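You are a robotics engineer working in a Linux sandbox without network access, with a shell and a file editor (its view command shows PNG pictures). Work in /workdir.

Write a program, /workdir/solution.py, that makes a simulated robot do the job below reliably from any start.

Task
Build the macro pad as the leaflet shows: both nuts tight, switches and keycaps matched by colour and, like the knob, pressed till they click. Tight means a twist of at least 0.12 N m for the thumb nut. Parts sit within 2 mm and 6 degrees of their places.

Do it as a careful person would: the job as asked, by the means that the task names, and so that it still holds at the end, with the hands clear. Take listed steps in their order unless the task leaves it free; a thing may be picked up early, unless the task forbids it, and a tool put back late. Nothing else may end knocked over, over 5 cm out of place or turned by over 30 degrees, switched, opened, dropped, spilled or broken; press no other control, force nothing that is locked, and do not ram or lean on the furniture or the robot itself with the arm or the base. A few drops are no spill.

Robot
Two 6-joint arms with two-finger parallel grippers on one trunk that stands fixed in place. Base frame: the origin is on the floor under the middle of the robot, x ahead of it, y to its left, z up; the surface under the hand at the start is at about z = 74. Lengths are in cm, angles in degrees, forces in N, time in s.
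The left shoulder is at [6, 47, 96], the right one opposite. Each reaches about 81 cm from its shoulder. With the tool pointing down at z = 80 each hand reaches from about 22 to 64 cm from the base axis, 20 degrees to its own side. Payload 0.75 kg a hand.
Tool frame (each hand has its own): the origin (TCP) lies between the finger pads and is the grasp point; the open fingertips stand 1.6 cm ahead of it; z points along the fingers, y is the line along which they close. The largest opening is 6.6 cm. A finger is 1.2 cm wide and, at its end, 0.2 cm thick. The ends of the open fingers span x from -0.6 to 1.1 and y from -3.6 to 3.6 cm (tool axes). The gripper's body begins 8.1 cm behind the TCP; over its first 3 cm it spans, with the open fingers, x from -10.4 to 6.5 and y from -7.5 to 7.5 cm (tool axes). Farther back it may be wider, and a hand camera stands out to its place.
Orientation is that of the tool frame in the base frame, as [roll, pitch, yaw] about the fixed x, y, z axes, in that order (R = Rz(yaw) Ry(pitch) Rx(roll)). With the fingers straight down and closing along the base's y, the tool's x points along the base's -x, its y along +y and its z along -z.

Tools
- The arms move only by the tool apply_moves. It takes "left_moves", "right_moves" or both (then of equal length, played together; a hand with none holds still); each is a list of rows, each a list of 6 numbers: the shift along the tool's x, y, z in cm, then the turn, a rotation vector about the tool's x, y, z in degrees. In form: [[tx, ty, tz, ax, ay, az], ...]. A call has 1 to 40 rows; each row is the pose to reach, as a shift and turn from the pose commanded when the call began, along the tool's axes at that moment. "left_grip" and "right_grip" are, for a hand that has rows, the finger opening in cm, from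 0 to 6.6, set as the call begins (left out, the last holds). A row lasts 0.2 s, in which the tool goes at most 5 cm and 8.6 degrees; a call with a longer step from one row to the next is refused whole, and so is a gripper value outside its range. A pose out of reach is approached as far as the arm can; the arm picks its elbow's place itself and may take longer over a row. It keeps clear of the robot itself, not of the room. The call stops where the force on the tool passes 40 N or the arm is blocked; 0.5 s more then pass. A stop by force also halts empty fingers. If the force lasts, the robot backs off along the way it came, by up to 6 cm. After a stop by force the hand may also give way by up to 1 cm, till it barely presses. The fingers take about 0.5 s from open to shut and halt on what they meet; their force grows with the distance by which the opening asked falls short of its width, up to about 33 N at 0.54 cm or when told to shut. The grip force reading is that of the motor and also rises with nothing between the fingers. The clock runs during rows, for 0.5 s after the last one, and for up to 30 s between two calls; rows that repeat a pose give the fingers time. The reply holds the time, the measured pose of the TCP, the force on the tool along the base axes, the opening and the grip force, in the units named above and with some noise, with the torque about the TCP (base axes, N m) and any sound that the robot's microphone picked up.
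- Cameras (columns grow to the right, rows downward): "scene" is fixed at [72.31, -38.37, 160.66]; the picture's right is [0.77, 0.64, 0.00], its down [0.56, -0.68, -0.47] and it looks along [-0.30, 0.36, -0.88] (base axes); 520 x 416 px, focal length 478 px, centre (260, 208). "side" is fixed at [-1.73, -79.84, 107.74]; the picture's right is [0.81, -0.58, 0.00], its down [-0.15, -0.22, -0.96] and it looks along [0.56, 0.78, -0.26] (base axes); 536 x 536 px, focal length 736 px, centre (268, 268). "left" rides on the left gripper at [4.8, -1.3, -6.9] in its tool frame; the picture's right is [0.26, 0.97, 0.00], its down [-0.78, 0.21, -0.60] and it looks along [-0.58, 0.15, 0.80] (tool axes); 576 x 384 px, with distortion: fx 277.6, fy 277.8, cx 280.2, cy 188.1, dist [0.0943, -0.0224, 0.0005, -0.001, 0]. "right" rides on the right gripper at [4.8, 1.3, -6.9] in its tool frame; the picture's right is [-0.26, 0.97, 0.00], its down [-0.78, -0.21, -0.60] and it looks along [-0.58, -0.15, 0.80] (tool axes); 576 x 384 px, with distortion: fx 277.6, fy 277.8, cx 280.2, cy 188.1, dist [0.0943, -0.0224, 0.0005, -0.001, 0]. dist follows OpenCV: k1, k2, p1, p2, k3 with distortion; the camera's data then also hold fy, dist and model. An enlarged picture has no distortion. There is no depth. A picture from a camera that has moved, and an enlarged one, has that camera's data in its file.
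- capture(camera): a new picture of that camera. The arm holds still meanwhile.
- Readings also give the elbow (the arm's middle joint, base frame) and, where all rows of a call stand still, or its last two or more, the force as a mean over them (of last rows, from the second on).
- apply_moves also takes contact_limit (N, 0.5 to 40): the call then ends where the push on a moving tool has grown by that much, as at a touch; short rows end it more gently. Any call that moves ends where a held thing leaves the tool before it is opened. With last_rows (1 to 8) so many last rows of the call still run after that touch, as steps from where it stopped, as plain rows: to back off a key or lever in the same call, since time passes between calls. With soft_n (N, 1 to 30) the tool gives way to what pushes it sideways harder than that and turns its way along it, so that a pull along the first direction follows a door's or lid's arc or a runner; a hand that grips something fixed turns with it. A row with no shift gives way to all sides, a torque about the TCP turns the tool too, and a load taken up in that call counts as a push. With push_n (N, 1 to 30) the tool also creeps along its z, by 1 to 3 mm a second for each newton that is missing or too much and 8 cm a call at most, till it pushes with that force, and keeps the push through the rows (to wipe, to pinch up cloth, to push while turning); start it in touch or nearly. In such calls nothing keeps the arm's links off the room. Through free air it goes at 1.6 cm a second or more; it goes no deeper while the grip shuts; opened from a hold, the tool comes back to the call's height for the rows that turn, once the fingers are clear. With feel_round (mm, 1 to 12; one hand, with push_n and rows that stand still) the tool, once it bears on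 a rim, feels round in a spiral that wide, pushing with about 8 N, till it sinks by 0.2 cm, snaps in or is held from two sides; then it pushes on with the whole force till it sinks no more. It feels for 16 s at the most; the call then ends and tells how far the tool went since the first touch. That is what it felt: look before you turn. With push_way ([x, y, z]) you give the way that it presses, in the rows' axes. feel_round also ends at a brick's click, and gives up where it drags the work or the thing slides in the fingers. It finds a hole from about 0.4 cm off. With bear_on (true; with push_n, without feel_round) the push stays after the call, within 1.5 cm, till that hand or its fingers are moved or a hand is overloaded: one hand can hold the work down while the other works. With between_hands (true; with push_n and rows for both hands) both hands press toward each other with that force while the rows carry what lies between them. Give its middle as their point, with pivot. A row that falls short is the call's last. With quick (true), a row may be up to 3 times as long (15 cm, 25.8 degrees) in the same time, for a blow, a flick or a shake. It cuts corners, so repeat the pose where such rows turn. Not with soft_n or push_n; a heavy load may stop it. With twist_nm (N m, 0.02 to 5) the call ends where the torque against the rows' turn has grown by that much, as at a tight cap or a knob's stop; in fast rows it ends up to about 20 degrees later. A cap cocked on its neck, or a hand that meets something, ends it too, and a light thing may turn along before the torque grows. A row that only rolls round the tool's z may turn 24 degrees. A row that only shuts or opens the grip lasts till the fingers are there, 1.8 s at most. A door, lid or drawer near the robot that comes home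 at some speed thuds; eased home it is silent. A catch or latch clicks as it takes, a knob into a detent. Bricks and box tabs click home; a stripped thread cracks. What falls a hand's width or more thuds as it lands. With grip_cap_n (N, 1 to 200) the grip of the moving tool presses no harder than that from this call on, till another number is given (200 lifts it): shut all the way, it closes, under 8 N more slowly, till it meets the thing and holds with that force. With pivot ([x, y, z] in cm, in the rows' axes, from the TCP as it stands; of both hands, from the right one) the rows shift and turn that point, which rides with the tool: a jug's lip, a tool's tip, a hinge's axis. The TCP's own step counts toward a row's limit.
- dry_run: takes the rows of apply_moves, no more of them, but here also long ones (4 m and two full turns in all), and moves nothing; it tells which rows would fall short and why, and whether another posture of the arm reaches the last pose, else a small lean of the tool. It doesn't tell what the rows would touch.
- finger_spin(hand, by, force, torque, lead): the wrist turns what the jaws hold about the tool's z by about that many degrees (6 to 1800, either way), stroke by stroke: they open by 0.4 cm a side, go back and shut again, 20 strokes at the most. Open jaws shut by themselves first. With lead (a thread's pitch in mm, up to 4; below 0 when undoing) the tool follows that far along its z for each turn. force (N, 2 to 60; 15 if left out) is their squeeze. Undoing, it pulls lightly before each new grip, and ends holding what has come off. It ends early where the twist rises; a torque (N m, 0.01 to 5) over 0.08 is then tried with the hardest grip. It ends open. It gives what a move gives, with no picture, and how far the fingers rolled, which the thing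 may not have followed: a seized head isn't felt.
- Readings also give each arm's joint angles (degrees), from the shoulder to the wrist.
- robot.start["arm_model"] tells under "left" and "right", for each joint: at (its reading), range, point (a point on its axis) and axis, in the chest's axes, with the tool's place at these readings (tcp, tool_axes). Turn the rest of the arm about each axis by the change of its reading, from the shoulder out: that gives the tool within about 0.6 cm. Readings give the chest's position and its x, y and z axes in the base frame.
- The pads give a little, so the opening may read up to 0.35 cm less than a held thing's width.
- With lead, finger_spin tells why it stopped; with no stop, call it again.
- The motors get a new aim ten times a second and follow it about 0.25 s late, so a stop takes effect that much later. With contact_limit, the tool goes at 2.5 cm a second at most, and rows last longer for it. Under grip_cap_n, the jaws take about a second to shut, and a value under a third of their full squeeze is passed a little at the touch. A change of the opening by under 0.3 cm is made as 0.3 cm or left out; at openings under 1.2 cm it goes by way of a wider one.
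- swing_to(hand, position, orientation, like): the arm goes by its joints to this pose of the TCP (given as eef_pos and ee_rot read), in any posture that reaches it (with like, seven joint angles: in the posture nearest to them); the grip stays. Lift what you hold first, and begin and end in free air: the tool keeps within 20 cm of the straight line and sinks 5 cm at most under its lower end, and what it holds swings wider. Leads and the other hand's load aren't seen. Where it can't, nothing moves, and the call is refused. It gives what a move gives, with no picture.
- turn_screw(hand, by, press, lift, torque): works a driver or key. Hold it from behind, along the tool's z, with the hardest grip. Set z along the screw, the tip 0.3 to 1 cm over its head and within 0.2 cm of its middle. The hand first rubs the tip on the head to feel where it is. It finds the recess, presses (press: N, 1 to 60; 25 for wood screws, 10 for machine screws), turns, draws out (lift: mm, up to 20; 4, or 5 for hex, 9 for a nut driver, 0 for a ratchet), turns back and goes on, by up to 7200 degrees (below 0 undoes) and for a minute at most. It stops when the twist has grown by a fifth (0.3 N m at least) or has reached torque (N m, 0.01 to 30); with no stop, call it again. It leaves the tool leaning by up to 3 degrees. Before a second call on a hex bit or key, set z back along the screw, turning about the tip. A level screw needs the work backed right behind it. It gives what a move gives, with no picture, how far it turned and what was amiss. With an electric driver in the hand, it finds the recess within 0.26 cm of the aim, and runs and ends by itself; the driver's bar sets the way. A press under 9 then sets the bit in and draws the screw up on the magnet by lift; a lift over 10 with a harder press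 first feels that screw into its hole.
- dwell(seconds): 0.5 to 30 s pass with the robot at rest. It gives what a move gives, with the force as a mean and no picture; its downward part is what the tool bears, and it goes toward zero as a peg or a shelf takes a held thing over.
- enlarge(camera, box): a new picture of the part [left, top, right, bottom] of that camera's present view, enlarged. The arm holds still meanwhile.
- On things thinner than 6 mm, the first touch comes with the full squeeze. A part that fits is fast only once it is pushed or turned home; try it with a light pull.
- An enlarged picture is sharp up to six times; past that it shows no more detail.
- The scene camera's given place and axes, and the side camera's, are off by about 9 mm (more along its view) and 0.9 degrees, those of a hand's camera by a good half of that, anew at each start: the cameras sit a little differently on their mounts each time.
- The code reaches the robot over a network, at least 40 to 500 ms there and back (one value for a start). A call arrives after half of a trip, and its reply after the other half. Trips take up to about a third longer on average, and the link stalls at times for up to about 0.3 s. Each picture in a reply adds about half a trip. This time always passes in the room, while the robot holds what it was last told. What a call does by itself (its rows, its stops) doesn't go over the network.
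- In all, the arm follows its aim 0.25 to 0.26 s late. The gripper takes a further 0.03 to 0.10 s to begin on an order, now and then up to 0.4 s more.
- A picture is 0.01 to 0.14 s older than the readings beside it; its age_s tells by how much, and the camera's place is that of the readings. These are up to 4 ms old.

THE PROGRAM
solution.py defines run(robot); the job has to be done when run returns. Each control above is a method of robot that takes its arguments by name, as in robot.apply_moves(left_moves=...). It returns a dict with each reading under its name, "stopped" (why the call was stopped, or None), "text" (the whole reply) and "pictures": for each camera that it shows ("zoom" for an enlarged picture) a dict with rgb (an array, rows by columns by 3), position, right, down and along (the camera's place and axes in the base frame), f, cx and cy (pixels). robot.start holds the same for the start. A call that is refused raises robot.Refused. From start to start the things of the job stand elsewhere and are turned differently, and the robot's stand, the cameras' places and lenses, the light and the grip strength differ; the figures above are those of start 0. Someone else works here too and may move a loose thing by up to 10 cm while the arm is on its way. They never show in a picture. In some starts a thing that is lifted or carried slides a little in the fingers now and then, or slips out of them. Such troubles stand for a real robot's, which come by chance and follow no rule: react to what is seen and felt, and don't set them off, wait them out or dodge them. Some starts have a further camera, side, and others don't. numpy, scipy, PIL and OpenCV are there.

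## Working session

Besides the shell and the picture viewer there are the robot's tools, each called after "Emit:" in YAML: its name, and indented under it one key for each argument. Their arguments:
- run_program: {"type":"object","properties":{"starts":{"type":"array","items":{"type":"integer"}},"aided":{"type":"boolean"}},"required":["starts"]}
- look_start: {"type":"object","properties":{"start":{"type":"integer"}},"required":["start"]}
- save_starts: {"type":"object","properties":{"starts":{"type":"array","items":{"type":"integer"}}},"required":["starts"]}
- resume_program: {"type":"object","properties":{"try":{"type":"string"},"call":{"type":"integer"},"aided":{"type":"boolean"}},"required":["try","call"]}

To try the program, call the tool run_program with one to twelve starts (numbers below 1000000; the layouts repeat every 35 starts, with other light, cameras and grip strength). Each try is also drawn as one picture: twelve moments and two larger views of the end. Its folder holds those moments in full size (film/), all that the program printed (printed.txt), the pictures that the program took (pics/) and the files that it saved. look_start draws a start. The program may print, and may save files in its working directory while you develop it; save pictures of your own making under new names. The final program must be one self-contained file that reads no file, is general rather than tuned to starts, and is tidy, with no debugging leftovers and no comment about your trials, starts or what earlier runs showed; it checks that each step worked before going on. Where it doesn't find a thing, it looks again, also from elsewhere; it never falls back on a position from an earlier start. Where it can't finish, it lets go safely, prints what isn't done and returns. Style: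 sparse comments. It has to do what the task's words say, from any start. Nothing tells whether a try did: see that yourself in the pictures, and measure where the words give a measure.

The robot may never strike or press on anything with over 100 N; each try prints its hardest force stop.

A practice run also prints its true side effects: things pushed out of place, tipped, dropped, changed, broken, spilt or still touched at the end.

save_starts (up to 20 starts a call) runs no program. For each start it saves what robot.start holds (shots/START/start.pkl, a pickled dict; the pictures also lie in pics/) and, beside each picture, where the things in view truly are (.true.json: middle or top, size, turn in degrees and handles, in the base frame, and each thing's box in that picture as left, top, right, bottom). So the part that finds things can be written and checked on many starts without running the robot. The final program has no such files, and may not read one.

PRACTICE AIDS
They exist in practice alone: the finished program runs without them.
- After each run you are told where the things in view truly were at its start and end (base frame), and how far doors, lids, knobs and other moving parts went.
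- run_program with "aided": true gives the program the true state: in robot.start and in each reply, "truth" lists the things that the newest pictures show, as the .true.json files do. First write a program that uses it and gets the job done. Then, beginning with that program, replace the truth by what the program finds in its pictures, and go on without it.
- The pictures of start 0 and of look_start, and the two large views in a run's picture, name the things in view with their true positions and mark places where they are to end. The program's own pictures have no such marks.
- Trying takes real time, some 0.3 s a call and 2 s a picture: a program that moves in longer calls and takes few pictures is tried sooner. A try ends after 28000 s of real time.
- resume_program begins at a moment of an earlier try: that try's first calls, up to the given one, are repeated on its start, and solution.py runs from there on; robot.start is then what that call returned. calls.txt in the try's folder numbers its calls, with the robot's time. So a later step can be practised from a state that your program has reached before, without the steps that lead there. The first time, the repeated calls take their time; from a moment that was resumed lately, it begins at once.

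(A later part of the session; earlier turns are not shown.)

```bash
cd /workdir && cat src/g_find.py
```

```text
# ---------------------------------------------------------------- finding the parts

COLOURS = {'red': (0.81, -0.07), 'orange': (0.42, -0.6), 'yellow': (0.08, -0.78), 'green': (-0.57, -0.43),
           'blue': (-0.54, 0.41), 'purple': (0.3, 0.61), 'pink': (0.31, 0.18)}
LILAC = np.array([0.085, 0.25])
STOCK = {'switch': 7, 'cap': 7, 'nut': 2, 'knob': 1}
PAINTED = {kind: np.vstack([square(half, z, cut=half * cut) for half, z in rings for cut in (0.3, 0.6, 0.9)])
           for kind, rings in (('switch', ((0.45, 1.15), (0.53, 1.15), (0.65, 1.03), (0.72, 0.9), (0.75, 0.74))),
                               ('cap', ((0.3, 1.15), (0.55, 1.15), (0.76, 0.95), (0.82, 0.7), (0.82, 0.03), (0.34, 0.03))))}
BORES = {'nut': (0.37, 1.0), 'knob': (0.39, 1.55)}
TUMBLING = (0.5, 0.5, 0.5, 15, 15, 15)
SURVEYS = ([(x, y) for k, y in enumerate((-30, -12, 6, 24, 42)) for x in (26, 38.5, 51, 63)[::1 - 2 * (k % 2)]],
           [(x, y) for k, y in enumerate((33, 15, -3, -21, -39)) for x in (23, 33, 45, 57, 66)[::1 - 2 * (k % 2)]])
GRID = np.stack([*np.mgrid[16:74:0.25, -44:56:0.25], np.full((232, 400), TABLE)], -1)


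def tone(rgb):
    """Red and blue against green, whatever the brightness."""
    level = np.log(np.float32(rgb) + 8)
    return level[..., ::2] - level[..., 1:2]


def tones(view, pose, points):
    pixels = view.project(apply(pose, points))
    return tone(view.read(pixels[None], view.rgb)[0]) - view.arm.white


def tint_of(view, kind, pose):
    """Judged by the bright and vivid spots: glare washes out some, and shaded ones take on the table's colour."""
    points = apply(pose, PAINTED[kind])
    shown = ~hidden(points, [(SHAPES[kind], pose), *view.blockers], 0.06)
    rgb = view.read(view.project(points[shown if shown.sum() > 9 else ...])[None], view.rgb)[0]
    samples = tone(rgb) - view.arm.white
    return np.average(samples, 0, (np.maximum(samples @ unit(np.median(samples, 0)), 0.001) * (rgb.max(1) + 1.0)) ** 4)


def unlikeness(tint, colour):
    ratio = np.log(planar(tint) / planar(COLOURS[colour]) + 1e-6)
    return np.hypot(0.35 * ratio.real, ratio.imag)


def agreement(view, kind, pose):
    """How well the colours of the board or the plate lie as they should; about 1 at best."""
    if kind == 'board':
        marks = [(np.vstack([oblong(-x, x, -y, y, 0.5) for x in (0.1, 2.6, 5) for y in (0.3, 0.6)]), 'green', 1),
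                 (np.vstack([oblong(-x, x, -y, y, 0.5) for x, y in ((6, 1), (6, 2), (1, 3.3), (4.5, 3.3))]), 'green', -1),
                 (circle(0.5, 1.17, ENCODER, 8), 'green', -0.7)]
    else:
        marks = [(square(0.9, 0.5, at, 0.9 * 0.6), colour, 1 / 7) for colour, at in SEATS.items()]
    return sum(weight * np.clip(tones(view, pose, points) @ unit(COLOURS[colour]) / 0.2, 0, 1).mean()
               for points, colour, weight in marks)


def mosaic(views):
    """The table from above: its tones and brightness, and where it has been seen."""
    shade, light, best = np.zeros(GRID.shape[:2] + (2,)), np.zeros(GRID.shape[:2]), np.ones(GRID.shape[:2])
    for view in views:
        pixels = view.project(apply(inv(view.camera()), GRID))
        outward = np.abs(2 * pixels / view.size - 1).max(-1)
        rgb, use = view.read(pixels, cv2.blur(view.rgb, (3, 3))), outward < best
        shade[use], light[use], best[use] = tone(rgb[use]) - view.arm.white, rgb[use].mean(-1), outward[use]
    return shade, light, best < 1


def patches(kind, views, limit):
    """Places where the colour of a large part covers about its area, the likeliest first."""
    shade, light, seen = mosaic(views)
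    red, blue = shade[..., 0], shade[..., 1]
    framed = cv2.dilate(np.uint8((red < -0.15) & (blue > 0.15)), np.ones((65, 65))) > 0
    mask, area = {'case': ((blue > 0.1) & (red > 0) & (red < 0.3), 110),
                  'board': ((red < -0.1) & (blue < -0.12), 48),
                  'plate': ((np.hypot(red, blue) < 0.08) & (light > 0.9 * np.median(light[seen])) & framed, 45)}[kind]
    mask = np.float32(mask & seen & (GRID[..., 0] < limit))
    distance = np.hypot(*np.mgrid[-12:12.1:0.25, -12:12.1:0.25])
    inner, outer = (cv2.filter2D(mask, -1, np.float32(np.clip((r - distance) / 3, 0, 1)), borderType=0) / 16 / area
                    for r in (9, 12))
    merit = np.minimum(inner, 2 - inner) - (outer - inner)
    places = []
    for _ in range(4):
        best = GRID[np.unravel_index(np.argmax(merit), merit.shape)]
        merit[np.linalg.norm(GRID - best, axis=-1) < 8] = -9
        places.append(best)
    return places


def end_for_end(view, shape, pose):
    """How much better a part fits when turned by half a turn."""
    this, other = (fit(view, shape, pose @ flat(0, 0, 0, angle), [0.001] * 6, 0.05, spacing=1.5).score for angle in (0, 180))
    return other - this


def blobs(view):
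    """Pixels where something of a small part's size differs from its surroundings."""
    shrink = view.f / norm(view.ground(view.c) - view.camera()[:3, 3]) / 8
    lab = cv2.resize(view.lab, None, fx=1 / shrink, fy=1 / shrink, interpolation=cv2.INTER_AREA)
    coded = np.clip(lab * (2, 1.5, 1.5) + (0, 128, 128), 0, 255).astype(np.uint8)
    odd = np.linalg.norm((coded - cv2.medianBlur(coded, 37).astype(np.float32)) / (2.5, 1.5, 1.5), axis=2)
    odd = cv2.GaussianBlur(np.minimum(odd, 25), (0, 0), 4)
    rows, columns = np.nonzero((odd >= cv2.dilate(odd, np.ones((9, 9)))) & (odd > 9))
    pixels = (np.c_[columns, rows] + 0.5) * shrink - 0.5
    return pixels[view.inside(pixels, 8 * shrink)]


def identify(view, point, radius):
    """The kind of small part that fits best when stood near a point, and the fit."""
    fits = {}
    for kind in STOCK:
        poses = [view.local(flat(*point, yaw)) for yaw in ((0,) if kind in ROUND else range(0, 90, 15))]
        found = search(view, SHAPES[kind], poses, radius, (0.5, 0.5, 0.25, 1, 1, 10), 0.06, 2)[0]
        seen = apply(found.pose, SHAPES[kind].points)
        shown = view.inside(view.project(seen)) & ~hidden(seen, view.blockers)
        found.score *= min(1, shown.mean() / 0.8)
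        fits[kind] = found
    return max(fits.items(), key=lambda item: item[1].score)


def tumbled(view, kind, middle, radius, spins=(0,), grain=0.06):
    """Fits of a small part that may lie any way up near a point, the best first."""
    poses = [view.local(frame(middle, turn((0, 0, heading)) @ turn((tilt, 0, 0)) @ turn((0, 0, spin))) @ frame(-MIDDLE))
             for tilt in (0, 25, 50, 75, 98, 118, 140, 160, 180)
             for spin in (spins if tilt % 180 and kind not in ROUND else (0,))
             for heading in range(0, 360 if tilt % 180 else 1 if kind in ROUND else 90, 15)]
    fits = search(view, SHAPES[kind], poses, radius, TUMBLING, grain, 10)
    rise = (view.camera() @ fits[0].pose)[2, 2]
    if kind in ROUND and abs(rise) > 0.8:
        radius, height = BORES[kind]
        flip = frame(height * UP, turn((180, 0, 0)))
        upright = fits[0].pose @ flip if rise < 0 else fits[0].pose
        bore = fit(view, Shape().paint(circle(radius, height)), upright, [0.03] * 6, 0.04, spacing=2)
        fits = [Fit(upright @ flip if bore.score > 0.5 else upright, fits[0].info, fits[0].score)]
    return fits


class Finder(Mover):
    def find_fingers(self, arm):
        """Learn how the camera sits on the hand."""
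        for opening in (5.0, 2.0):
            arm.stay(opening, 4)
            view, pose = View(arm, apply(arm.tool(), (PAD_X, 0, 0.7)), opening + 3.5), inv(arm.mount())
            view.blockers = []
            poses = [frame(pose[:3, 3] * depth, pose) for depth in np.linspace(0.85, 1.15, 7)]
            found = search(view, finger_shape(view.opening), poses if opening > 3 else [pose],
                           1.5 if opening > 3 else 0.3, (0.5, 0.5, 0.5, 0.6, 0.6, 0.6), 0.07)[0]
            if found.score > 0.6:
                self.world.note(view, None, found)
                self.world.adjust(3)

    def survey(self, spots, yaw=0.0):
        views = [self.view_from_above(self.builder if y > -1 else self.helper, np.array([x, y, TABLE]), 37, yaw,
                                      box=(184, 0, 376, 128)) for x, y in spots]
        return [view for view in views if view is not None]

    def sight(self, view, thing, radius, turns=(0,), depths=(1,), shifts=(0,), blockers=()):
        """Fit a large part near where it is thought to be."""
        poses = [view.local(frame((shift.real, shift.imag, 0)) @ thing.pose @ flat(0, 0, 0, angle))
                 for shift in shifts for angle in turns]
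        poses = [frame(pose[:3, 3] * depth, pose) for pose in poses for depth in depths]
        spread = (2, 2, 2, 12, 12, 8) if thing.spread is PROPPED or len(depths) > 1 else (1, 1, 0.3, 1, 1, 5)
        grain = 0.2 if len(poses) > 9 else 0.1
        fits = search(view, thing.shape, poses, radius, spread, grain, 3 + len(poses) // 12, blockers)
        if len(turns) > 9 and thing.kind != 'case':
            fits += [fit(view, thing.shape, f.pose @ flat(0, 0, 0, 180), spread, 0.3, blockers) for f in fits]
        found = max(fits, key=lambda f: f.score + (0 if thing.kind == 'case' else 0.4 * agreement(view, thing.kind, f.pose)))
        if found.score < 0.7 and len(depths) > 1:
            poses = [frame(found.pose[:3, 3] * depth, found.pose @ flat(0, 0, 0, angle))
                     for depth in np.linspace(0.88, 1.12, 9) for angle in (-3, 0, 3)]
            found = max(found, search(view, thing.shape, poses, 1.5, spread, 0.12, 4, blockers)[0], key=lambda f: f.score)
        found = fit(view, thing.shape, found.pose, spread, 0.15, blockers, spacing=3)
        if len(turns) > 9 and thing.kind == 'case' and end_for_end(view, thing.shape, found.pose) > 0:
            found = fit(view, thing.shape, found.pose @ flat(0, 0, 0, 180), spread, 0.15, blockers, spacing=3)
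        return found if found.score > 0.52 and found.count > 150 else None

    def seek(self, thing, distance=0.0):
        """Search all round for a large part, within some distance of where it was."""
        shifts = (0,) if distance == 0 else np.r_[0, distance * 0.75 * np.exp(2j * np.pi * np.arange(6) / 6)]
        if thing.spread is PROPPED:
            self.world.move(thing, flat(*thing.place[:2], TABLE + 1))
        for arm, yaw in ((self.builder, 0), (self.builder, -50), (self.helper, 0)):
            view = self.view_from_above(arm, thing.place, 36, yaw, width=28 + 1.6 * distance)
            found = view and self.sight(view, thing, 4.5, range(0, 180, 9), (1,) if distance else (0.93, 1, 1.07), shifts)
            if found:
                self.world.move(thing, view.camera() @ found.pose)
                self.world.note(view, thing, found)
                self.world.adjust(4)
                return True
            if distance == 0:
                break
        return False

    def circle_round(self, arm, thing, angles):
        """Look at a large part from several sides: this calibrates the arm and tells the part's ends apart."""
        fits = []
        for angle, distance in angles:
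            view = self.view_from_above(arm, thing.place, distance, arm.bearing(thing.place) + angle, width=23)
            found = view and self.sight(view, thing, 4.0, (-6, 0, 6), (0.95, 1, 1.05))
            if found:
                self.world.note(view, thing, found)
                self.world.adjust(4)
                fits.append((view, found))
        if fits and thing.kind == 'case':
            if sum(end_for_end(view, thing.shape, found.pose) for view, found in fits) > 0:
                self.world.move(thing, thing.pose @ flat(0, 0, 0, 180))
            floor = np.vstack([circle(1.8, FLOOR, (x, 0)) for x in (-3, 0, 3)])
            arm.white = arm.white + np.median([tones(v, f.pose, floor) for v, f in fits], (0, 1)) - LILAC
        return bool(fits)

    def find_large(self, kind, views):
        for attempt in range(2):
            for place in patches(kind, views, 66 if kind == 'case' else self.leaflet - 1.5):
                thing = Thing(kind, frame(place + (0, 0, kind != 'case')), spread=RESTING if kind == 'case' else PROPPED)
                if self.seek(thing) and self.circle_round(self.builder, thing, ((-45, 26), (45, 26))):
                    return thing
            views = self.survey(SURVEYS[1 - attempt], 25)
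        raise Trouble(f'the {kind} is not to be found')

    def find_leaflet(self, views):
        shade, light, seen = mosaic(views)
        paper = seen & (np.linalg.norm(shade, axis=-1) < 0.06) & (light > 50)
        rows = np.flatnonzero(cv2.blur(np.float32(paper), (120, 3), borderType=0).max(1) > 0.6)
        rows = rows[GRID[rows, 0, 0] > 52]
        self.leaflet = GRID[rows[0], 0, 0] if len(rows) else 62.0

    def printed(self, view, point):
        """Whether something seen near the leaflet is only a picture on it."""
        ring = tones(view, view.local(frame(point)), circle(2.2, 0))
        usual = np.median(ring, 0)
        plain = np.mean(np.linalg.norm(ring - usual, axis=1) < 0.07) > 0.5
        return point[0] > self.leaflet - 0.5 and (not plain or not 0.07 < norm(usual) < 0.4 or usual[1] > 0.1)

    def enter(self, view, kind, found):
        """The small part that a fit shows, as a known or a new thing, with the fit turned to suit it."""
        pose, tint = view.camera() @ found.pose, tint_of(view, kind, found.pose) if kind in PAINTED else None
        near = [t for t in self.loose if t.kind not in LARGE and abs(t.spot - planar(pose[:3, 3])) < 1.6]
        same = (t for t in near if t.kind == kind and t.spread is RESTING and (tint is None or unlikeness(tint, t.colour) < 0.55))
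        thing = next(same, None) or Thing(kind, flat(*pose[:2, 3], TABLE, yaw_of(pose)))
        self.loose = [t for t in self.loose if t not in near] + [thing]
        thing.score = max(thing.score, found.score)
        if tint is not None:
            thing.tints.append(tint)
            thing.colour = min(COLOURS, key=lambda colour: unlikeness(np.mean(thing.tints, 0), colour))
        angle = yaw_of(thing.pose) - yaw_of(pose)
        return thing, found.turned(angle if kind in ROUND else 90 * round(angle / 90))

    def oddities(self, view):
        """Places on the open table where a small part may lie."""
        points = view.ground(blobs(view), TABLE + 0.7) - (0, 0, 0.7)
        return [point for point in points if not self.printed(view, point)
                and all(t.margin(planar(point)) > 0.2 for t in self.things() if t.kind in LARGE)]

    def scan(self, views):
        for view in views:
            for point in self.oddities(view):
                kind, found = identify(view, point, 0.6)
                if found.score > (0.5 if kind == 'knob' else 0.58):
                    self.world.note(view, *self.enter(view, kind, found))
        self.world.adjust(3)

    def stray(self, view, kind, colour, middle, radius, grain=0.06):
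        """The best fit of a loose part that may lie any way up near a point, and is no other part."""
        taken = [apply(self.pad.pose @ seat, MIDDLE) for seat in self.filled]
        taken += [t.middle for t in self.loose if t.score > 0.64 and (t.kind, t.colour) != (kind, colour)]
        view.known = [(self.pad.shape, view.local(self.pad.pose))]
        fits = tumbled(view, kind, middle, radius, (0, 30, 60) if self.pad.margin(planar(middle)) < 1 else (0,), grain)
        for found in fits:
            pose = view.camera() @ found.pose
            if any(norm(apply(pose, MIDDLE) - other) < 0.9 for other in taken):
                found.score = 0.0
            elif colour and (kind == 'cap' or tilt_of(pose) < 125) and unlikeness(tint_of(view, kind, found.pose), colour) > 0.45:
                found.score *= 0.6
        return max(fits, key=lambda f: f.score)

    def rested(self, view, kind, found):
        """The pose that a fit shows, set on the table unless the part lies on something else."""
        camera = view.camera()
        pose = camera @ found.pose
        middle = apply(pose, MIDDLE)
        low = apply(pose, SHAPES[kind].points)[:, 2].min() - TABLE
        if low > 0.45 and any(t.margin(planar(middle)) < 0.9 for t in [self.tray, *self.things()] if t.kind not in STOCK):
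            return pose
        if kind in ROUND and abs(pose[2, 2]) > 0.93:
            pose = frame(middle, turn((180 * (pose[2, 2] < 0), 0, 0))) @ frame(-MIDDLE)
            low = apply(pose, SHAPES[kind].points)[:, 2].min() - TABLE
        sight = middle - camera[:3, 3]
        return frame(-sight * low / sight[2]) @ pose

    def hunt(self, kind, colour, views):
        """Look for a part that may have tumbled: on the pad, and where these views show something unknown."""
        places = [(view, point + 0.7 * UP, 0.8) for view in views for point in self.oddities(view)
                  if all(abs(t.spot - planar(point)) > 1 for t in self.loose if t.score > 0.64)]
        wide = self.view_from_above(self.builder, self.pad.place, 24, self.builder.bearing(self.pad.place), width=26)
        if wide:
            self.sight_pad(wide)
            for x in (-5.2, 0, 5.2):
                view = View(self.builder, apply(self.pad.pose, (x, 0, DECK)), 15)
                places += [(view, point, 2.0) for point in apply(self.pad.pose, oblong(x - 1.3, x + 1.3, -1.7, 1.7, DECK + 0.9))]
        leads = [(view, self.stray(view, kind, colour, point, radius, 0.08)) for view, point, radius in places]
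        seen, best = [], (0.53, None, None)
        for view, found in sorted(leads, key=lambda lead: -lead[1].score):
            middle = apply(self.rested(view, kind, found), MIDDLE)
            if found.score < 0.4 or len(seen) > 3 or best[0] > 0.66:
                break
            if all(norm(middle - other) > 1.2 for other in seen):
                seen.append(middle)
                arm = self.builder if middle[1] > -1 else self.helper
                view = self.view_from_above(arm, middle, 17, arm.bearing(middle), width=8)
                if view:
                    found = self.stray(view, kind, colour, middle, 1.3)
                    best = max(best, (found.score, view, found), key=lambda option: option[0])
        if best[1]:
            self.loose.append(Thing(kind, self.rested(best[1], kind, best[2]), colour, PROPPED))

    def sight_pad(self, view, radius=1.0, turns=(0,), blockers=()):
        """Fit the pad anew; the latest look tells best where it is for the hand in this posture."""
        held = [(self.held.shape, inv(view.arm.mount()) @ self.held.grasp)] if self.held else []
        found = self.sight(view, self.pad, radius, turns, blockers=[*held, *blockers])
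        if found:
            self.world.move(self.pad, view.camera() @ found.pose)
            self.world.update(view, self.pad, found)
        return found

    def find_all(self, again):
        if again:
            self.pad, self.loose = None, []
        for arm in self.arms:
            self.park(arm)
            self.find_fingers(arm)
        views = self.survey(SURVEYS[0])
        self.pad = self.find_large('case', views)
        self.circle_round(self.helper, self.pad, ((-40, 36), (-60, 26), (20, 26)))
        self.find_leaflet(views)
        self.loose = [self.find_large(kind, views) for kind in ('plate', 'board')]
        self.tray = Thing('tray', flat(*self.loose[0].place[:2], TABLE, yaw_of(self.loose[0].pose)))
        self.scan(views)
        if any(len({t.colour or t for t in self.loose if t.kind == kind}) < count for kind, count in STOCK.items()):
            self.scan(self.survey(SURVEYS[1], 25))
```

```bash
cd /workdir && cat src/h_handle.py src/i_tow.py
```

```text
# ---------------------------------------------------------------- taking and putting down

# Height of the fingertips over a part's foot, and the opening that the jaws read on it.
HOLDS = {'switch': (0.1, 1.46), 'cap': (0.08, 1.73), 'nut': (0.1, 1.67), 'knob': (0.12, 1.8),
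         'board': (0.03, 5.13), 'plate': (-0.45, 5.74)}
SWITCH_FITTING_HOLD = 0.33
LEANS = (-30, 47)
SPOTS = planar(np.mgrid[23:50:1.0, -16:45:1.0].reshape(2, -1).T)
REACH = 55.0


def tips(point, yaw=0.0, lean=0.0):
    return downward(point, yaw, lean) @ frame((-PAD_X, 0, -TIP_Z))


def backed(pose, distance):
    return pose @ frame((0, 0, -distance))


def standoff(thing):
    return 7.0 if thing.kind in LARGE else 4.5


def bottom(thing, grasp):
    """The points of a held part and of the fingertips, in the part's frame."""
    return np.r_[thing.shape.points, apply(inv(grasp), finger_points(HOLDS[thing.kind][1]))]


def landing(thing, grasp):
    """A held part's pose on the table at z = 0: as near to upright as the hand can lean."""
    lean = np.degrees(np.arctan2(grasp[2, 0], -grasp[2, 2]))
    left = wrap(lean - np.clip(wrap(lean - 8) + 8, *LEANS))
    if abs(left) < 1:
        return np.eye(4)
    pose = frame(R=turn(grasp[1, :3] * left)) @ frame(-MIDDLE)
    return lifted(pose, -apply(pose, bottom(thing, grasp))[:, 2].min())


class Way:
    """How to take a thing: the tool's pose in the thing's frame, and where to put it if it cannot be fitted so."""

    def __init__(self, arm, thing, angle, lean=0, skew=0, shift=0, spare=0):
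        self.arm, self.angle, self.lean, self.goal = arm, angle, lean, None
        self.plain = not (skew or shift or spare or thing.tipped) and arm.hand == 'left' and abs(lean) <= 15 * (thing.kind == 'board')
        self.low, self.width = HOLDS[thing.kind]
        self.low = SWITCH_FITTING_HOLD if self.plain and thing.kind == 'switch' else max(self.low, min(TABLE - thing.place[2], 0))
        self.opening = min(self.width + 1.4 + abs(skew) / 40, 6.6)
        self.cost = abs(skew) / 6 + abs(shift) / 2 + 2 * spare
        square_on, turned = tips(MIDDLE + (shift, 0, 0), 0, lean), flat(0, 0, 0, angle + skew)
        over_ground = (lifted(thing.pose, -thing.heights.min()) if thing.tipped else np.eye(4)) @ turned @ square_on
        drop = apply(over_ground, finger_points(self.opening))[:, 2].min() - self.low - spare
        square_on = backed(square_on, -min(drop / max(-over_ground[2, 2], 0.3), 0.5 if thing.tipped else 9))
        self.local = turned @ square_on
        self.grasp = inv(square_on) @ flat(0, 0, 0, -angle * (thing.kind in LARGE))
        self.slant = tilt_of(over_ground @ DOWN)


class Handler(Finder):
    def approachable(self, arm, pose, distance=4.5):
        return all(self.usable(arm, p) for p in (pose, backed(pose, distance), lifted(pose, 4)))

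    def options(self, thing):
        """Angle of the jaws about the part's axis, lean about their line, skew to its sides, shift and extra height."""
        if thing.kind in LARGE:
            return itertools.product((0, 180), (0, 14, -14, 28, -28), (0,), (0, 2, -2, 3.8, -3.8)[:5 if thing.kind == 'board' else 3])
        angles = np.arange(0, 360, 90 if thing.kind not in ROUND else 30 if thing.spread is PROPPED else 15)
        spares = (0, 0.25, 0.5) if thing.heights.min() > TABLE + 0.3 else (0,)
        if not thing.tipped:
            return itertools.product(angles, (0, 15, 30, 45), (0,) if thing.kind in ROUND else (0, -12, 12, -24, 24), (0,), spares)
        if thing.kind in ROUND and tilt_of(thing.pose) < 170:
            angles = np.degrees(np.arctan2(thing.pose[2, 1], thing.pose[2, 0])) + np.array([0, 180])
        slopes = np.abs([(thing.pose @ flat(0, 0, 0, angle))[2, 1] for angle in angles])
        return itertools.product(angles[slopes < slopes.min() + 0.3], range(-180, 180, 6), (0,), (0,), spares)

    def ways(self, thing):
        """All ways to take a thing, the best first."""
        ways = []
        for arm, option in itertools.product(self.arms, self.options(thing)):
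            way = Way(arm, thing, *option)
            pose = thing.pose @ way.local
            if arm.reach(thing.spot) < 76 and way.slant < 55 and self.approachable(arm, pose, standoff(thing)):
                room = min(self.room(backed(pose, d), way.opening, thing) for d in (0, 1.5))
                if room < 0.3 and thing.kind not in LARGE:
                    way.opening -= 0.6
                    room = min(self.room(backed(pose, d), way.opening, thing) for d in (0, 1.5)) - 0.15
                failed = sum(who is arm and norm(turn_of(inv(before) @ pose)) < 13 for who, before in thing.failures)
                way.cost += (way.slant / (50 if thing.tipped else 14) + tilt_of(landing(thing, way.grasp)) / 8 + 6 * failed
                             + abs(arm.solve(pose)[5]) / 90 + max(0.8 - room, 0) + 30 * max(0.15 - room, 0))
                ways.append(way)
        return sorted(ways, key=lambda way: way.cost)

    def placings(self, kind, grasp, seat):
        """Poses on the pad at which the builder can set a part that it holds so, the best first."""
        turns = range(0, 360, 360 if kind in LARGE else 30 if kind in ROUND else 90)
        options = []
        for angle in turns:
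            home = seat @ flat(0, 0, 0, angle)
            pose = self.pad.pose @ home @ inv(grasp)
            if self.approachable(self.builder, pose):
                crosswise = abs(pose[:3, 1] @ self.pad.pose[:3, 1])
                options.append((abs(self.builder.solve(pose)[5]) / 180 - 3 * crosswise * (kind != 'nut'), home))
        return [home for _, home in sorted(options, key=lambda option: option[0])]

    def direct(self, thing, way, seat):
        return way.plain and bool(self.placings(thing.kind, way.grasp, seat))

    def free_pose(self, arm, thing, grasp, seat=None, shunned=()):
        """A clear place on the table where this arm can put a thing and the builder can take it."""
        others = [t for t in self.things() + [self.tray, *shunned] if t is not thing]
        lying = landing(thing, grasp)
        tool, wanted = lying @ inv(grasp), 2.5 + np.ptp(thing.half) + 2 * (tilt_of(lying) > 1)
        room = np.min([t.margin(SPOTS) for t in others], 0) - thing.half.min()
        cost = (0.1 * np.abs(SPOTS - thing.spot) + 2 * np.maximum(wanted - room, 0) + 0.3 * np.maximum(28 - SPOTS.real, 0)
                + 0.5 * np.maximum(self.builder.reach(SPOTS) - REACH + 4, 0))
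        good = np.flatnonzero((room > 1.5) & (self.builder.reach(SPOTS) < REACH) & (SPOTS.real < self.leaflet - 9)
                              & (arm.reach(SPOTS) < 57 + 20 * norm(tool[:2, 2])))
        trial, heading = copy.copy(thing), yaw_of(tool @ DOWN)
        for k in good[np.argsort(cost[good])][:200]:
            point = (SPOTS[k].real, SPOTS[k].imag, TABLE)
            for angle in (0, -30, 30, -60, 60, -90, 90, -120, 120):
                trial.pose = flat(*point, arm.bearing(point) + angle - heading)
                if any(t.margin(trial.rim()).min() < 1.2 or trial.margin(t.spot) < 2.2 for t in others):
                    continue
                if self.approachable(arm, trial.pose @ tool) and self.room(trial.pose @ tool, 6.6, thing) > 0.4 and (
                        seat is None or any(self.direct(trial, way, seat) and self.approachable(self.builder, trial.pose @ way.local)
                                            for way in (Way(self.builder, trial, angle) for angle in (0, 180)))):
                    return trial.pose
        return None

    def choose(self, thing, seat=None, shunned=()):
        """The best way to fit a part straight away, or else to bring it to a better place."""
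        ways = self.ways(thing)
        for way in ways:
            if seat is not None and way.cost < ways[0].cost + 5 and self.direct(thing, way, seat):
                return way
        tried = set()
        for way in ways:
            if (way.arm, way.lean) not in tried:
                tried.add((way.arm, way.lean))
                way.goal = self.free_pose(way.arm, thing, way.grasp, seat, shunned)
                if way.goal is not None:
                    return way
        raise Trouble(f'no way to take the {thing}')

    def follow_hints(self):
        """Look round the places where a part went missing or may have been covered."""
        views = self.survey([(spot.real + dx, spot.imag) for spot in self.hints for dx in (-5.5, 5.5)])
        self.hints = []
        self.scan(views)
        return views

    def locate(self, kind, colour=None):
        """A loose part of this kind and colour, searched for if none is known."""
        def known():
            return max((t for t in self.loose if (t.kind, t.colour) == (kind, colour)), key=lambda t: t.score, default=None)

        if kind in LARGE and not known():
            self.loose.append(self.find_large(kind, self.survey(SURVEYS[0])))
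        for everywhere in (False, True):
            if not known() and everywhere:
                self.searches += 1
                views = self.survey(SURVEYS[self.searches % 2], (0, 25, -25, 40, -40)[self.searches % 5])
                self.scan(views)
            elif not known():
                views = self.follow_hints()
            if not known():
                self.hunt(kind, colour, views)
        if not known():
            raise Trouble(f'the {kind} is not to be found')
        return known()

    def forget(self, thing):
        self.loose = [t for t in self.loose if t is not thing]
        self.hints.append(thing.spot)

    def confirm_large(self, arm, thing):
        view = View(arm, thing.place, 20)
        found = self.sight(view, thing, 1.5, (-5, 0, 5))
        if found:
            self.world.move(thing, view.camera() @ found.pose)
            self.world.update(view, thing, found)
        elif not self.seek(thing, 10):
            self.loose.remove(thing)
        return found is not None

    def confirm_small(self, arm, thing):
        view, colour = View(arm, thing.middle, 8), thing.colour
        kind, found = identify(view, thing.middle * (1, 1, 0) + TABLE * UP, 1.5)
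        anyhow = self.stray(view, thing.kind, colour, thing.middle, 1.5)
        pose = self.rested(view, thing.kind, anyhow)
        lead = 0.04 if tilt_of(pose) < 30 and pose[2, 3] < TABLE + 0.5 else -0.03
        if (tilt_of(pose) > 8 or pose[2, 3] > TABLE + 0.5) and anyhow.score > max(found.score + lead, 0.48):
            spin = yaw_of(inv(pose) @ thing.pose)
            thing.spread = PROPPED
            self.world.move(thing, pose @ flat(0, 0, 0, spin if thing.kind in ROUND else 90 * round(spin / 90)))
            return True
        seen, found = self.enter(view, kind, found) if found.score > (0.43 if kind == thing.kind else 0.55) else (None, None)
        if seen is not thing:
            self.forget(thing)
            return False
        self.world.move(thing, view.camera() @ found.pose)
        self.world.update(view, thing, found)
        return thing.colour == colour

    def confirm(self, arm, thing):
        """Look closely at a part below the hand; False if it is not as it was thought to be."""
        before = thing.pose
        there = (self.confirm_large if thing.kind in LARGE else self.confirm_small)(arm, thing)
        shift = gap(before, thing.pose)
        return there and norm(shift[:3]) < 1.2 and norm(shift[3:]) < 12

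    def close_in(self, arm, pose, narrow=False, slack=0.25, overshoot=1.0):
        """Bring the open fingers down to a grasp."""
        over = lifted(pose, 0.65 + slack if narrow else 0.4)
        check(arm.follow(arm.line(arm.tool(), backed(over, 1.5)) + arm.line(backed(over, 1.5), over, 0.5)))
        for again in range(3):
            if again:
                check(arm.slide(over))
            arm.settle(over, side=0.12 if narrow else 0.25, height=0.35)
            height = arm.sink(pose)
            if height > -overshoot:
                break
        if height > slack:
            raise Trouble('the fingers do not get down beside the part')

    def take(self, thing, way):
        arm = way.arm
        thing.failures.append((arm, thing.pose @ way.local))
        self.travel(arm, backed(thing.pose @ way.local, standoff(thing)), way.opening)
        if not self.confirm(arm, thing):
            thing.failures.pop()
            return False
        pose = thing.pose @ way.local
        self.close_in(arm, pose, thing.kind in LARGE, 0.35 - min(way.low, 0.1) + 0.25 * thing.tipped,
                      0.07 if thing.kind == 'switch' and way.goal is None else 1.0)
        arm.stay(0, 3)
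        thing.grasp = way.grasp.copy()
        thing.grasp[::2, 3] = apply(inv(arm.tool()), thing.place)[::2]
        if abs(arm.reading('width') - way.width) > 0.22:
            if arm.reading('width') < 0.6:
                self.forget(thing)
            arm.stay(way.opening, 2)
            arm.slide(backed(pose, 3))
            return False
        self.loose.remove(thing)
        self.held, self.holder, thing.failures = thing, arm, []
        check(arm.slide(lifted(arm.tool(), 3)))
        return True

    def gauge(self):
        """Measure how the held part lies in the fingers; False if that cannot be made out."""
        arm, thing = self.holder, self.held
        view = View(arm, apply(arm.tool() @ thing.grasp, MIDDLE), 22 if thing.kind in LARGE else 5)
        pose = inv(arm.mount()) @ thing.grasp
        found = fit(view, thing.shape, pose, (0.2, 0.03, 0.06, 1, 5, 2), 0.25)
        if found.score < 0.6 or norm(gap(pose, found.pose)[:3]) > 0.2:
            poses = [pose @ step((0, 0, 0, 0, angle, 0)) for angle in (0, -8, 8, -16, 16)]
            found = max(found, search(view, thing.shape, poses, 1.0, (0.5, 0.05, 0.5, 1, 8, 2), 0.05)[0], key=lambda f: f.score)
        if found.score > 0.42:
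            thing.grasp = arm.mount() @ found.pose
        return found.score > 0.42

    def let_go(self, play=0.8):
        arm, thing = self.holder, self.held
        if not arm.clicked:
            arm.play([arm.joints()])
        arm.stay(arm.reading('width') + play + 0.15, 2)
        if arm.clicked:
            arm.play([arm.joints()])
        self.world.move(thing, arm.tool() @ thing.grasp)
        self.held = None
        check(arm.slide(backed(arm.tool(), 3.5), pace=1.0))

    def put_down(self, goal):
        arm, thing = self.holder, self.held
        lying = landing(thing, thing.grasp)
        self.travel(arm, lifted(goal @ lying @ inv(thing.grasp), 3))
        self.gauge()
        pose = goal @ lying @ inv(thing.grasp)
        pose = lifted(pose, TABLE - apply(goal @ lying, bottom(thing, thing.grasp))[:, 2].min())
        check(arm.slide(lifted(pose, 0.45), pace=1.0))
        arm.sink(lifted(pose, -0.15))
        self.loose.append(thing)
        if thing.kind not in LARGE:
            thing.rest, thing.spread = goal, RESTING if tilt_of(lying) < 45 else PROPPED
        self.let_go(1.2)

    def fetch(self, kind, colour, seat):
        """Get a part into the builder's hand so that it can be set on its seat."""
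        for _ in range(14):
            thing = self.locate(kind, colour)
            way = self.choose(thing, seat)
            if self.take(thing, way):
                if way.goal is None:
                    return thing
                self.put_down(way.goal)
        raise Trouble(f'the {kind} cannot be got hold of')


# ---------------------------------------------------------------- bringing the case within reach

WHEELBASE, STRIDE = 13.2, 1.5
HEADINGS = np.exp(2j * np.pi * np.arange(16) / 16)
LANDMARKS = planar([*SEATS.values(), ENCODER, *STUDS])


def tow_paths(centre, axis, steps=14):
    """The case trails a stud like a trailer: its centre, axis and that stud by start, stud, heading and step."""
    end = np.array([-1, 1])[:, None]
    forward = axis[:, None, None] * end * np.ones(len(HEADINGS))
    hitch, track = centre[:, None, None] + STUDS[1][0] * forward, []
    for _ in range(steps):
        hitch = hitch + STRIDE * HEADINGS
        forward = forward * np.exp(1j * STRIDE / WHEELBASE * (HEADINGS / forward).imag)
        track.append((hitch - STUDS[1][0] * forward, forward * end, hitch))
    return np.moveaxis(track, 0, -1)


class Tower(Handler):
    def shortfall(self, centre, axis):
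        """How far the seats of a case so placed lie outside the builder's working area."""
        spots = np.asarray(centre)[..., None] + np.asarray(axis)[..., None] * LANDMARKS
        return np.max([self.builder.reach(spots) - REACH, 24 - spots.real, spots.real - self.leaflet + 8], (0, -1))

    def tow_plans(self):
        """First legs of the cheapest tows in one or two legs: the stud, its course, and the case's poses."""
        things, half = [self.tray, *self.loose], self.pad.half
        tolls = np.array([1000] + [{'plate': 1000, 'board': 25}.get(t.kind, 6) for t in self.loose])
        rims = [t.rim() if t.kind in (*LARGE, 'tray') else np.array([t.spot]) for t in things]
        start = np.array([self.pad.spot]), np.exp(1j * np.radians([yaw_of(self.pad.pose)]))
        needs = [min(margin(rim, *start, half).min() - 0.3, 1.2 if len(rim) > 1 else 2.3) for rim in rims]

        def leg(centre, axis, swept):
            centre, axis, hitch = tow_paths(centre, axis)
            room = np.stack([margin(rim, centre[..., None], axis[..., None], half).min(-1) for rim in rims], -1)
            swept = np.logical_or.accumulate(room < needs, 3) | swept[:, None, None, None]
            nose = centre.real + half[0] * np.abs(axis.real) + half[1] * np.abs(axis.imag)
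            reach = np.min([np.maximum.accumulate(arm.reach(hitch), -1) for arm in self.arms], 0)
            pushed = np.maximum(-(HEADINGS[:, None] / (hitch - centre)).real * STUDS[1][0] - 0.4, 0)
            strain = 0.35 + 2 * pushed + 100 * (np.diff(nose, prepend=nose[..., :1]) > 0) * (nose > self.leaflet - 1)
            cost = 4 + np.cumsum(strain + 100 * (reach > 69) + 100 * (hitch.real < 23), -1)
            crowded = (np.maximum(2.8 - room, 0) * ~swept) @ [8 * (t.kind in LARGE) for t in things]
            total = cost + swept @ tolls + crowded + 15 * np.maximum(self.shortfall(centre, axis) + 0.5, 0)
            return centre, axis, hitch, swept, cost, total

        centre, axis, hitch, swept, cost, best = (a[0] for a in leg(*start, np.zeros((1, len(things)), bool)))
        onward = (cost + swept @ tolls < best.min()) & (np.arange(cost.shape[-1]) % 2 == 1)
        last = leg(centre[onward], axis[onward], swept[onward])
        second = (last[5] + cost[onward][:, None, None, None]).reshape(onward.sum(), cost.size)
        direct, slots = best.copy(), np.cumsum(onward).reshape(best.shape) - 1
        best[onward] = np.minimum(best[onward], second.min(1))
        for end, heading, k in zip(*np.unravel_index(np.argsort(best, None)[:60], best.shape)):
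            track = list(zip(centre[end, heading, :k + 1], axis[end, heading, :k + 1]))
            if best[end, heading, k] < direct[end, heading, k]:
                slot = slots[end, heading, k]
                *choice, n = np.unravel_index(second[slot].argmin(), best.shape)
                track += zip(last[0][(slot, *choice)][:n + 1], last[1][(slot, *choice)][:n + 1])
            poses = [flat(c.real, c.imag, TABLE, np.degrees(np.angle(a))) for c, a in track]
            in_way = [t for t, hit in zip(things, swept[end, heading, k]) if hit]
            if self.tray not in in_way:
                yield end, HEADINGS[heading] * STRIDE * (k + 1), poses, in_way

    def pinches(self, end, course):
        """An arm and its tool's pose, in the pad's frame, that can pinch this stud and draw it along."""
        nut = self.nuts[end] is not None
        foot = (DECK + 0.1 if self.stage > 1 else RIM + 0.1) + 0.3 * nut
        for lean, angle, arm in itertools.product((0, 15, 30, 42, 50), (0, -20, 20, -40, 40, -65, 65, -90, 90), self.arms):
            slope = np.radians(lean)
            point = apply(self.pad.pose, (*STUDS[end], foot + 0.2 + 0.5 * np.sin(slope)))
            pose = tips(point, arm.bearing(point) + angle, lean) @ frame((0, 0, 0.2 * np.sin(slope)))
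            if self.room(pose, 3.0 if nut else 2.2) > 0.1 and all(
                    self.approachable(arm, frame((s.real, s.imag, 0)) @ pose) for s in course * np.linspace(0, 1, 4)):
                return arm, inv(self.pad.pose) @ pose, 3.0 if nut else 2.2
        return None

    def check_pad(self):
        view = self.view_from_above(self.builder, self.pad.place, 26, self.builder.bearing(self.pad.place), width=26)
        if not (view and self.sight_pad(view, 3.0, range(-16, 17, 8)) or self.seek(self.pad, 10) or self.seek(self.pad, 18)):
            raise Trouble('the case is not to be found')

    def tow(self, arm, local, opening, course, poses):
        self.travel(arm, backed(self.pad.pose @ local, 6), opening)
        before = self.pad.spot
        if not self.sight_pad(View(arm, self.pad.place + RIM * UP, 22), 2.0) or abs(self.pad.spot - before) > 1.5:
            return self.check_pad()
        self.close_in(arm, self.pad.pose @ local)
        arm.stay(0, 3)
        start = arm.tool()
        if arm.reading('width') > 0.2:
            arm.slide(frame((course.real, course.imag, 0)) @ start, pace=0.7, loaded=True)
            arm.play([arm.joints()])
        strides = round(abs(planar(arm.tool()[:3, 3] - start[:3, 3])) / STRIDE)
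        arm.stay(opening + 0.6, 2)
        self.world.move(self.pad, [self.pad.pose, *poses][min(strides, len(poses))])
        check(arm.slide(backed(arm.tool(), 4)))
        self.check_pad()

    def bring_pad(self):
        """Draw the case into the builder's working area, first clearing what lies in its way."""
        for _ in range(16):
            if self.shortfall(self.pad.spot, np.exp(1j * np.radians(yaw_of(self.pad.pose)))) < 1.2:
                return
            for end, course, poses, in_way in self.tow_plans():
                pinch = self.pinches(end, course)
                if pinch:
                    break
            else:
                raise Trouble('the case cannot be drawn within reach')
            if not in_way:
                self.tow(*pinch, course, poses)
                continue
            way = self.choose(in_way[0], shunned=[Thing('case', pose) for pose in poses])
            if self.take(in_way[0], way):
                self.put_down(way.goal)
            else:
                self.follow_hints()
        raise Trouble('the case does not come within reach')
```

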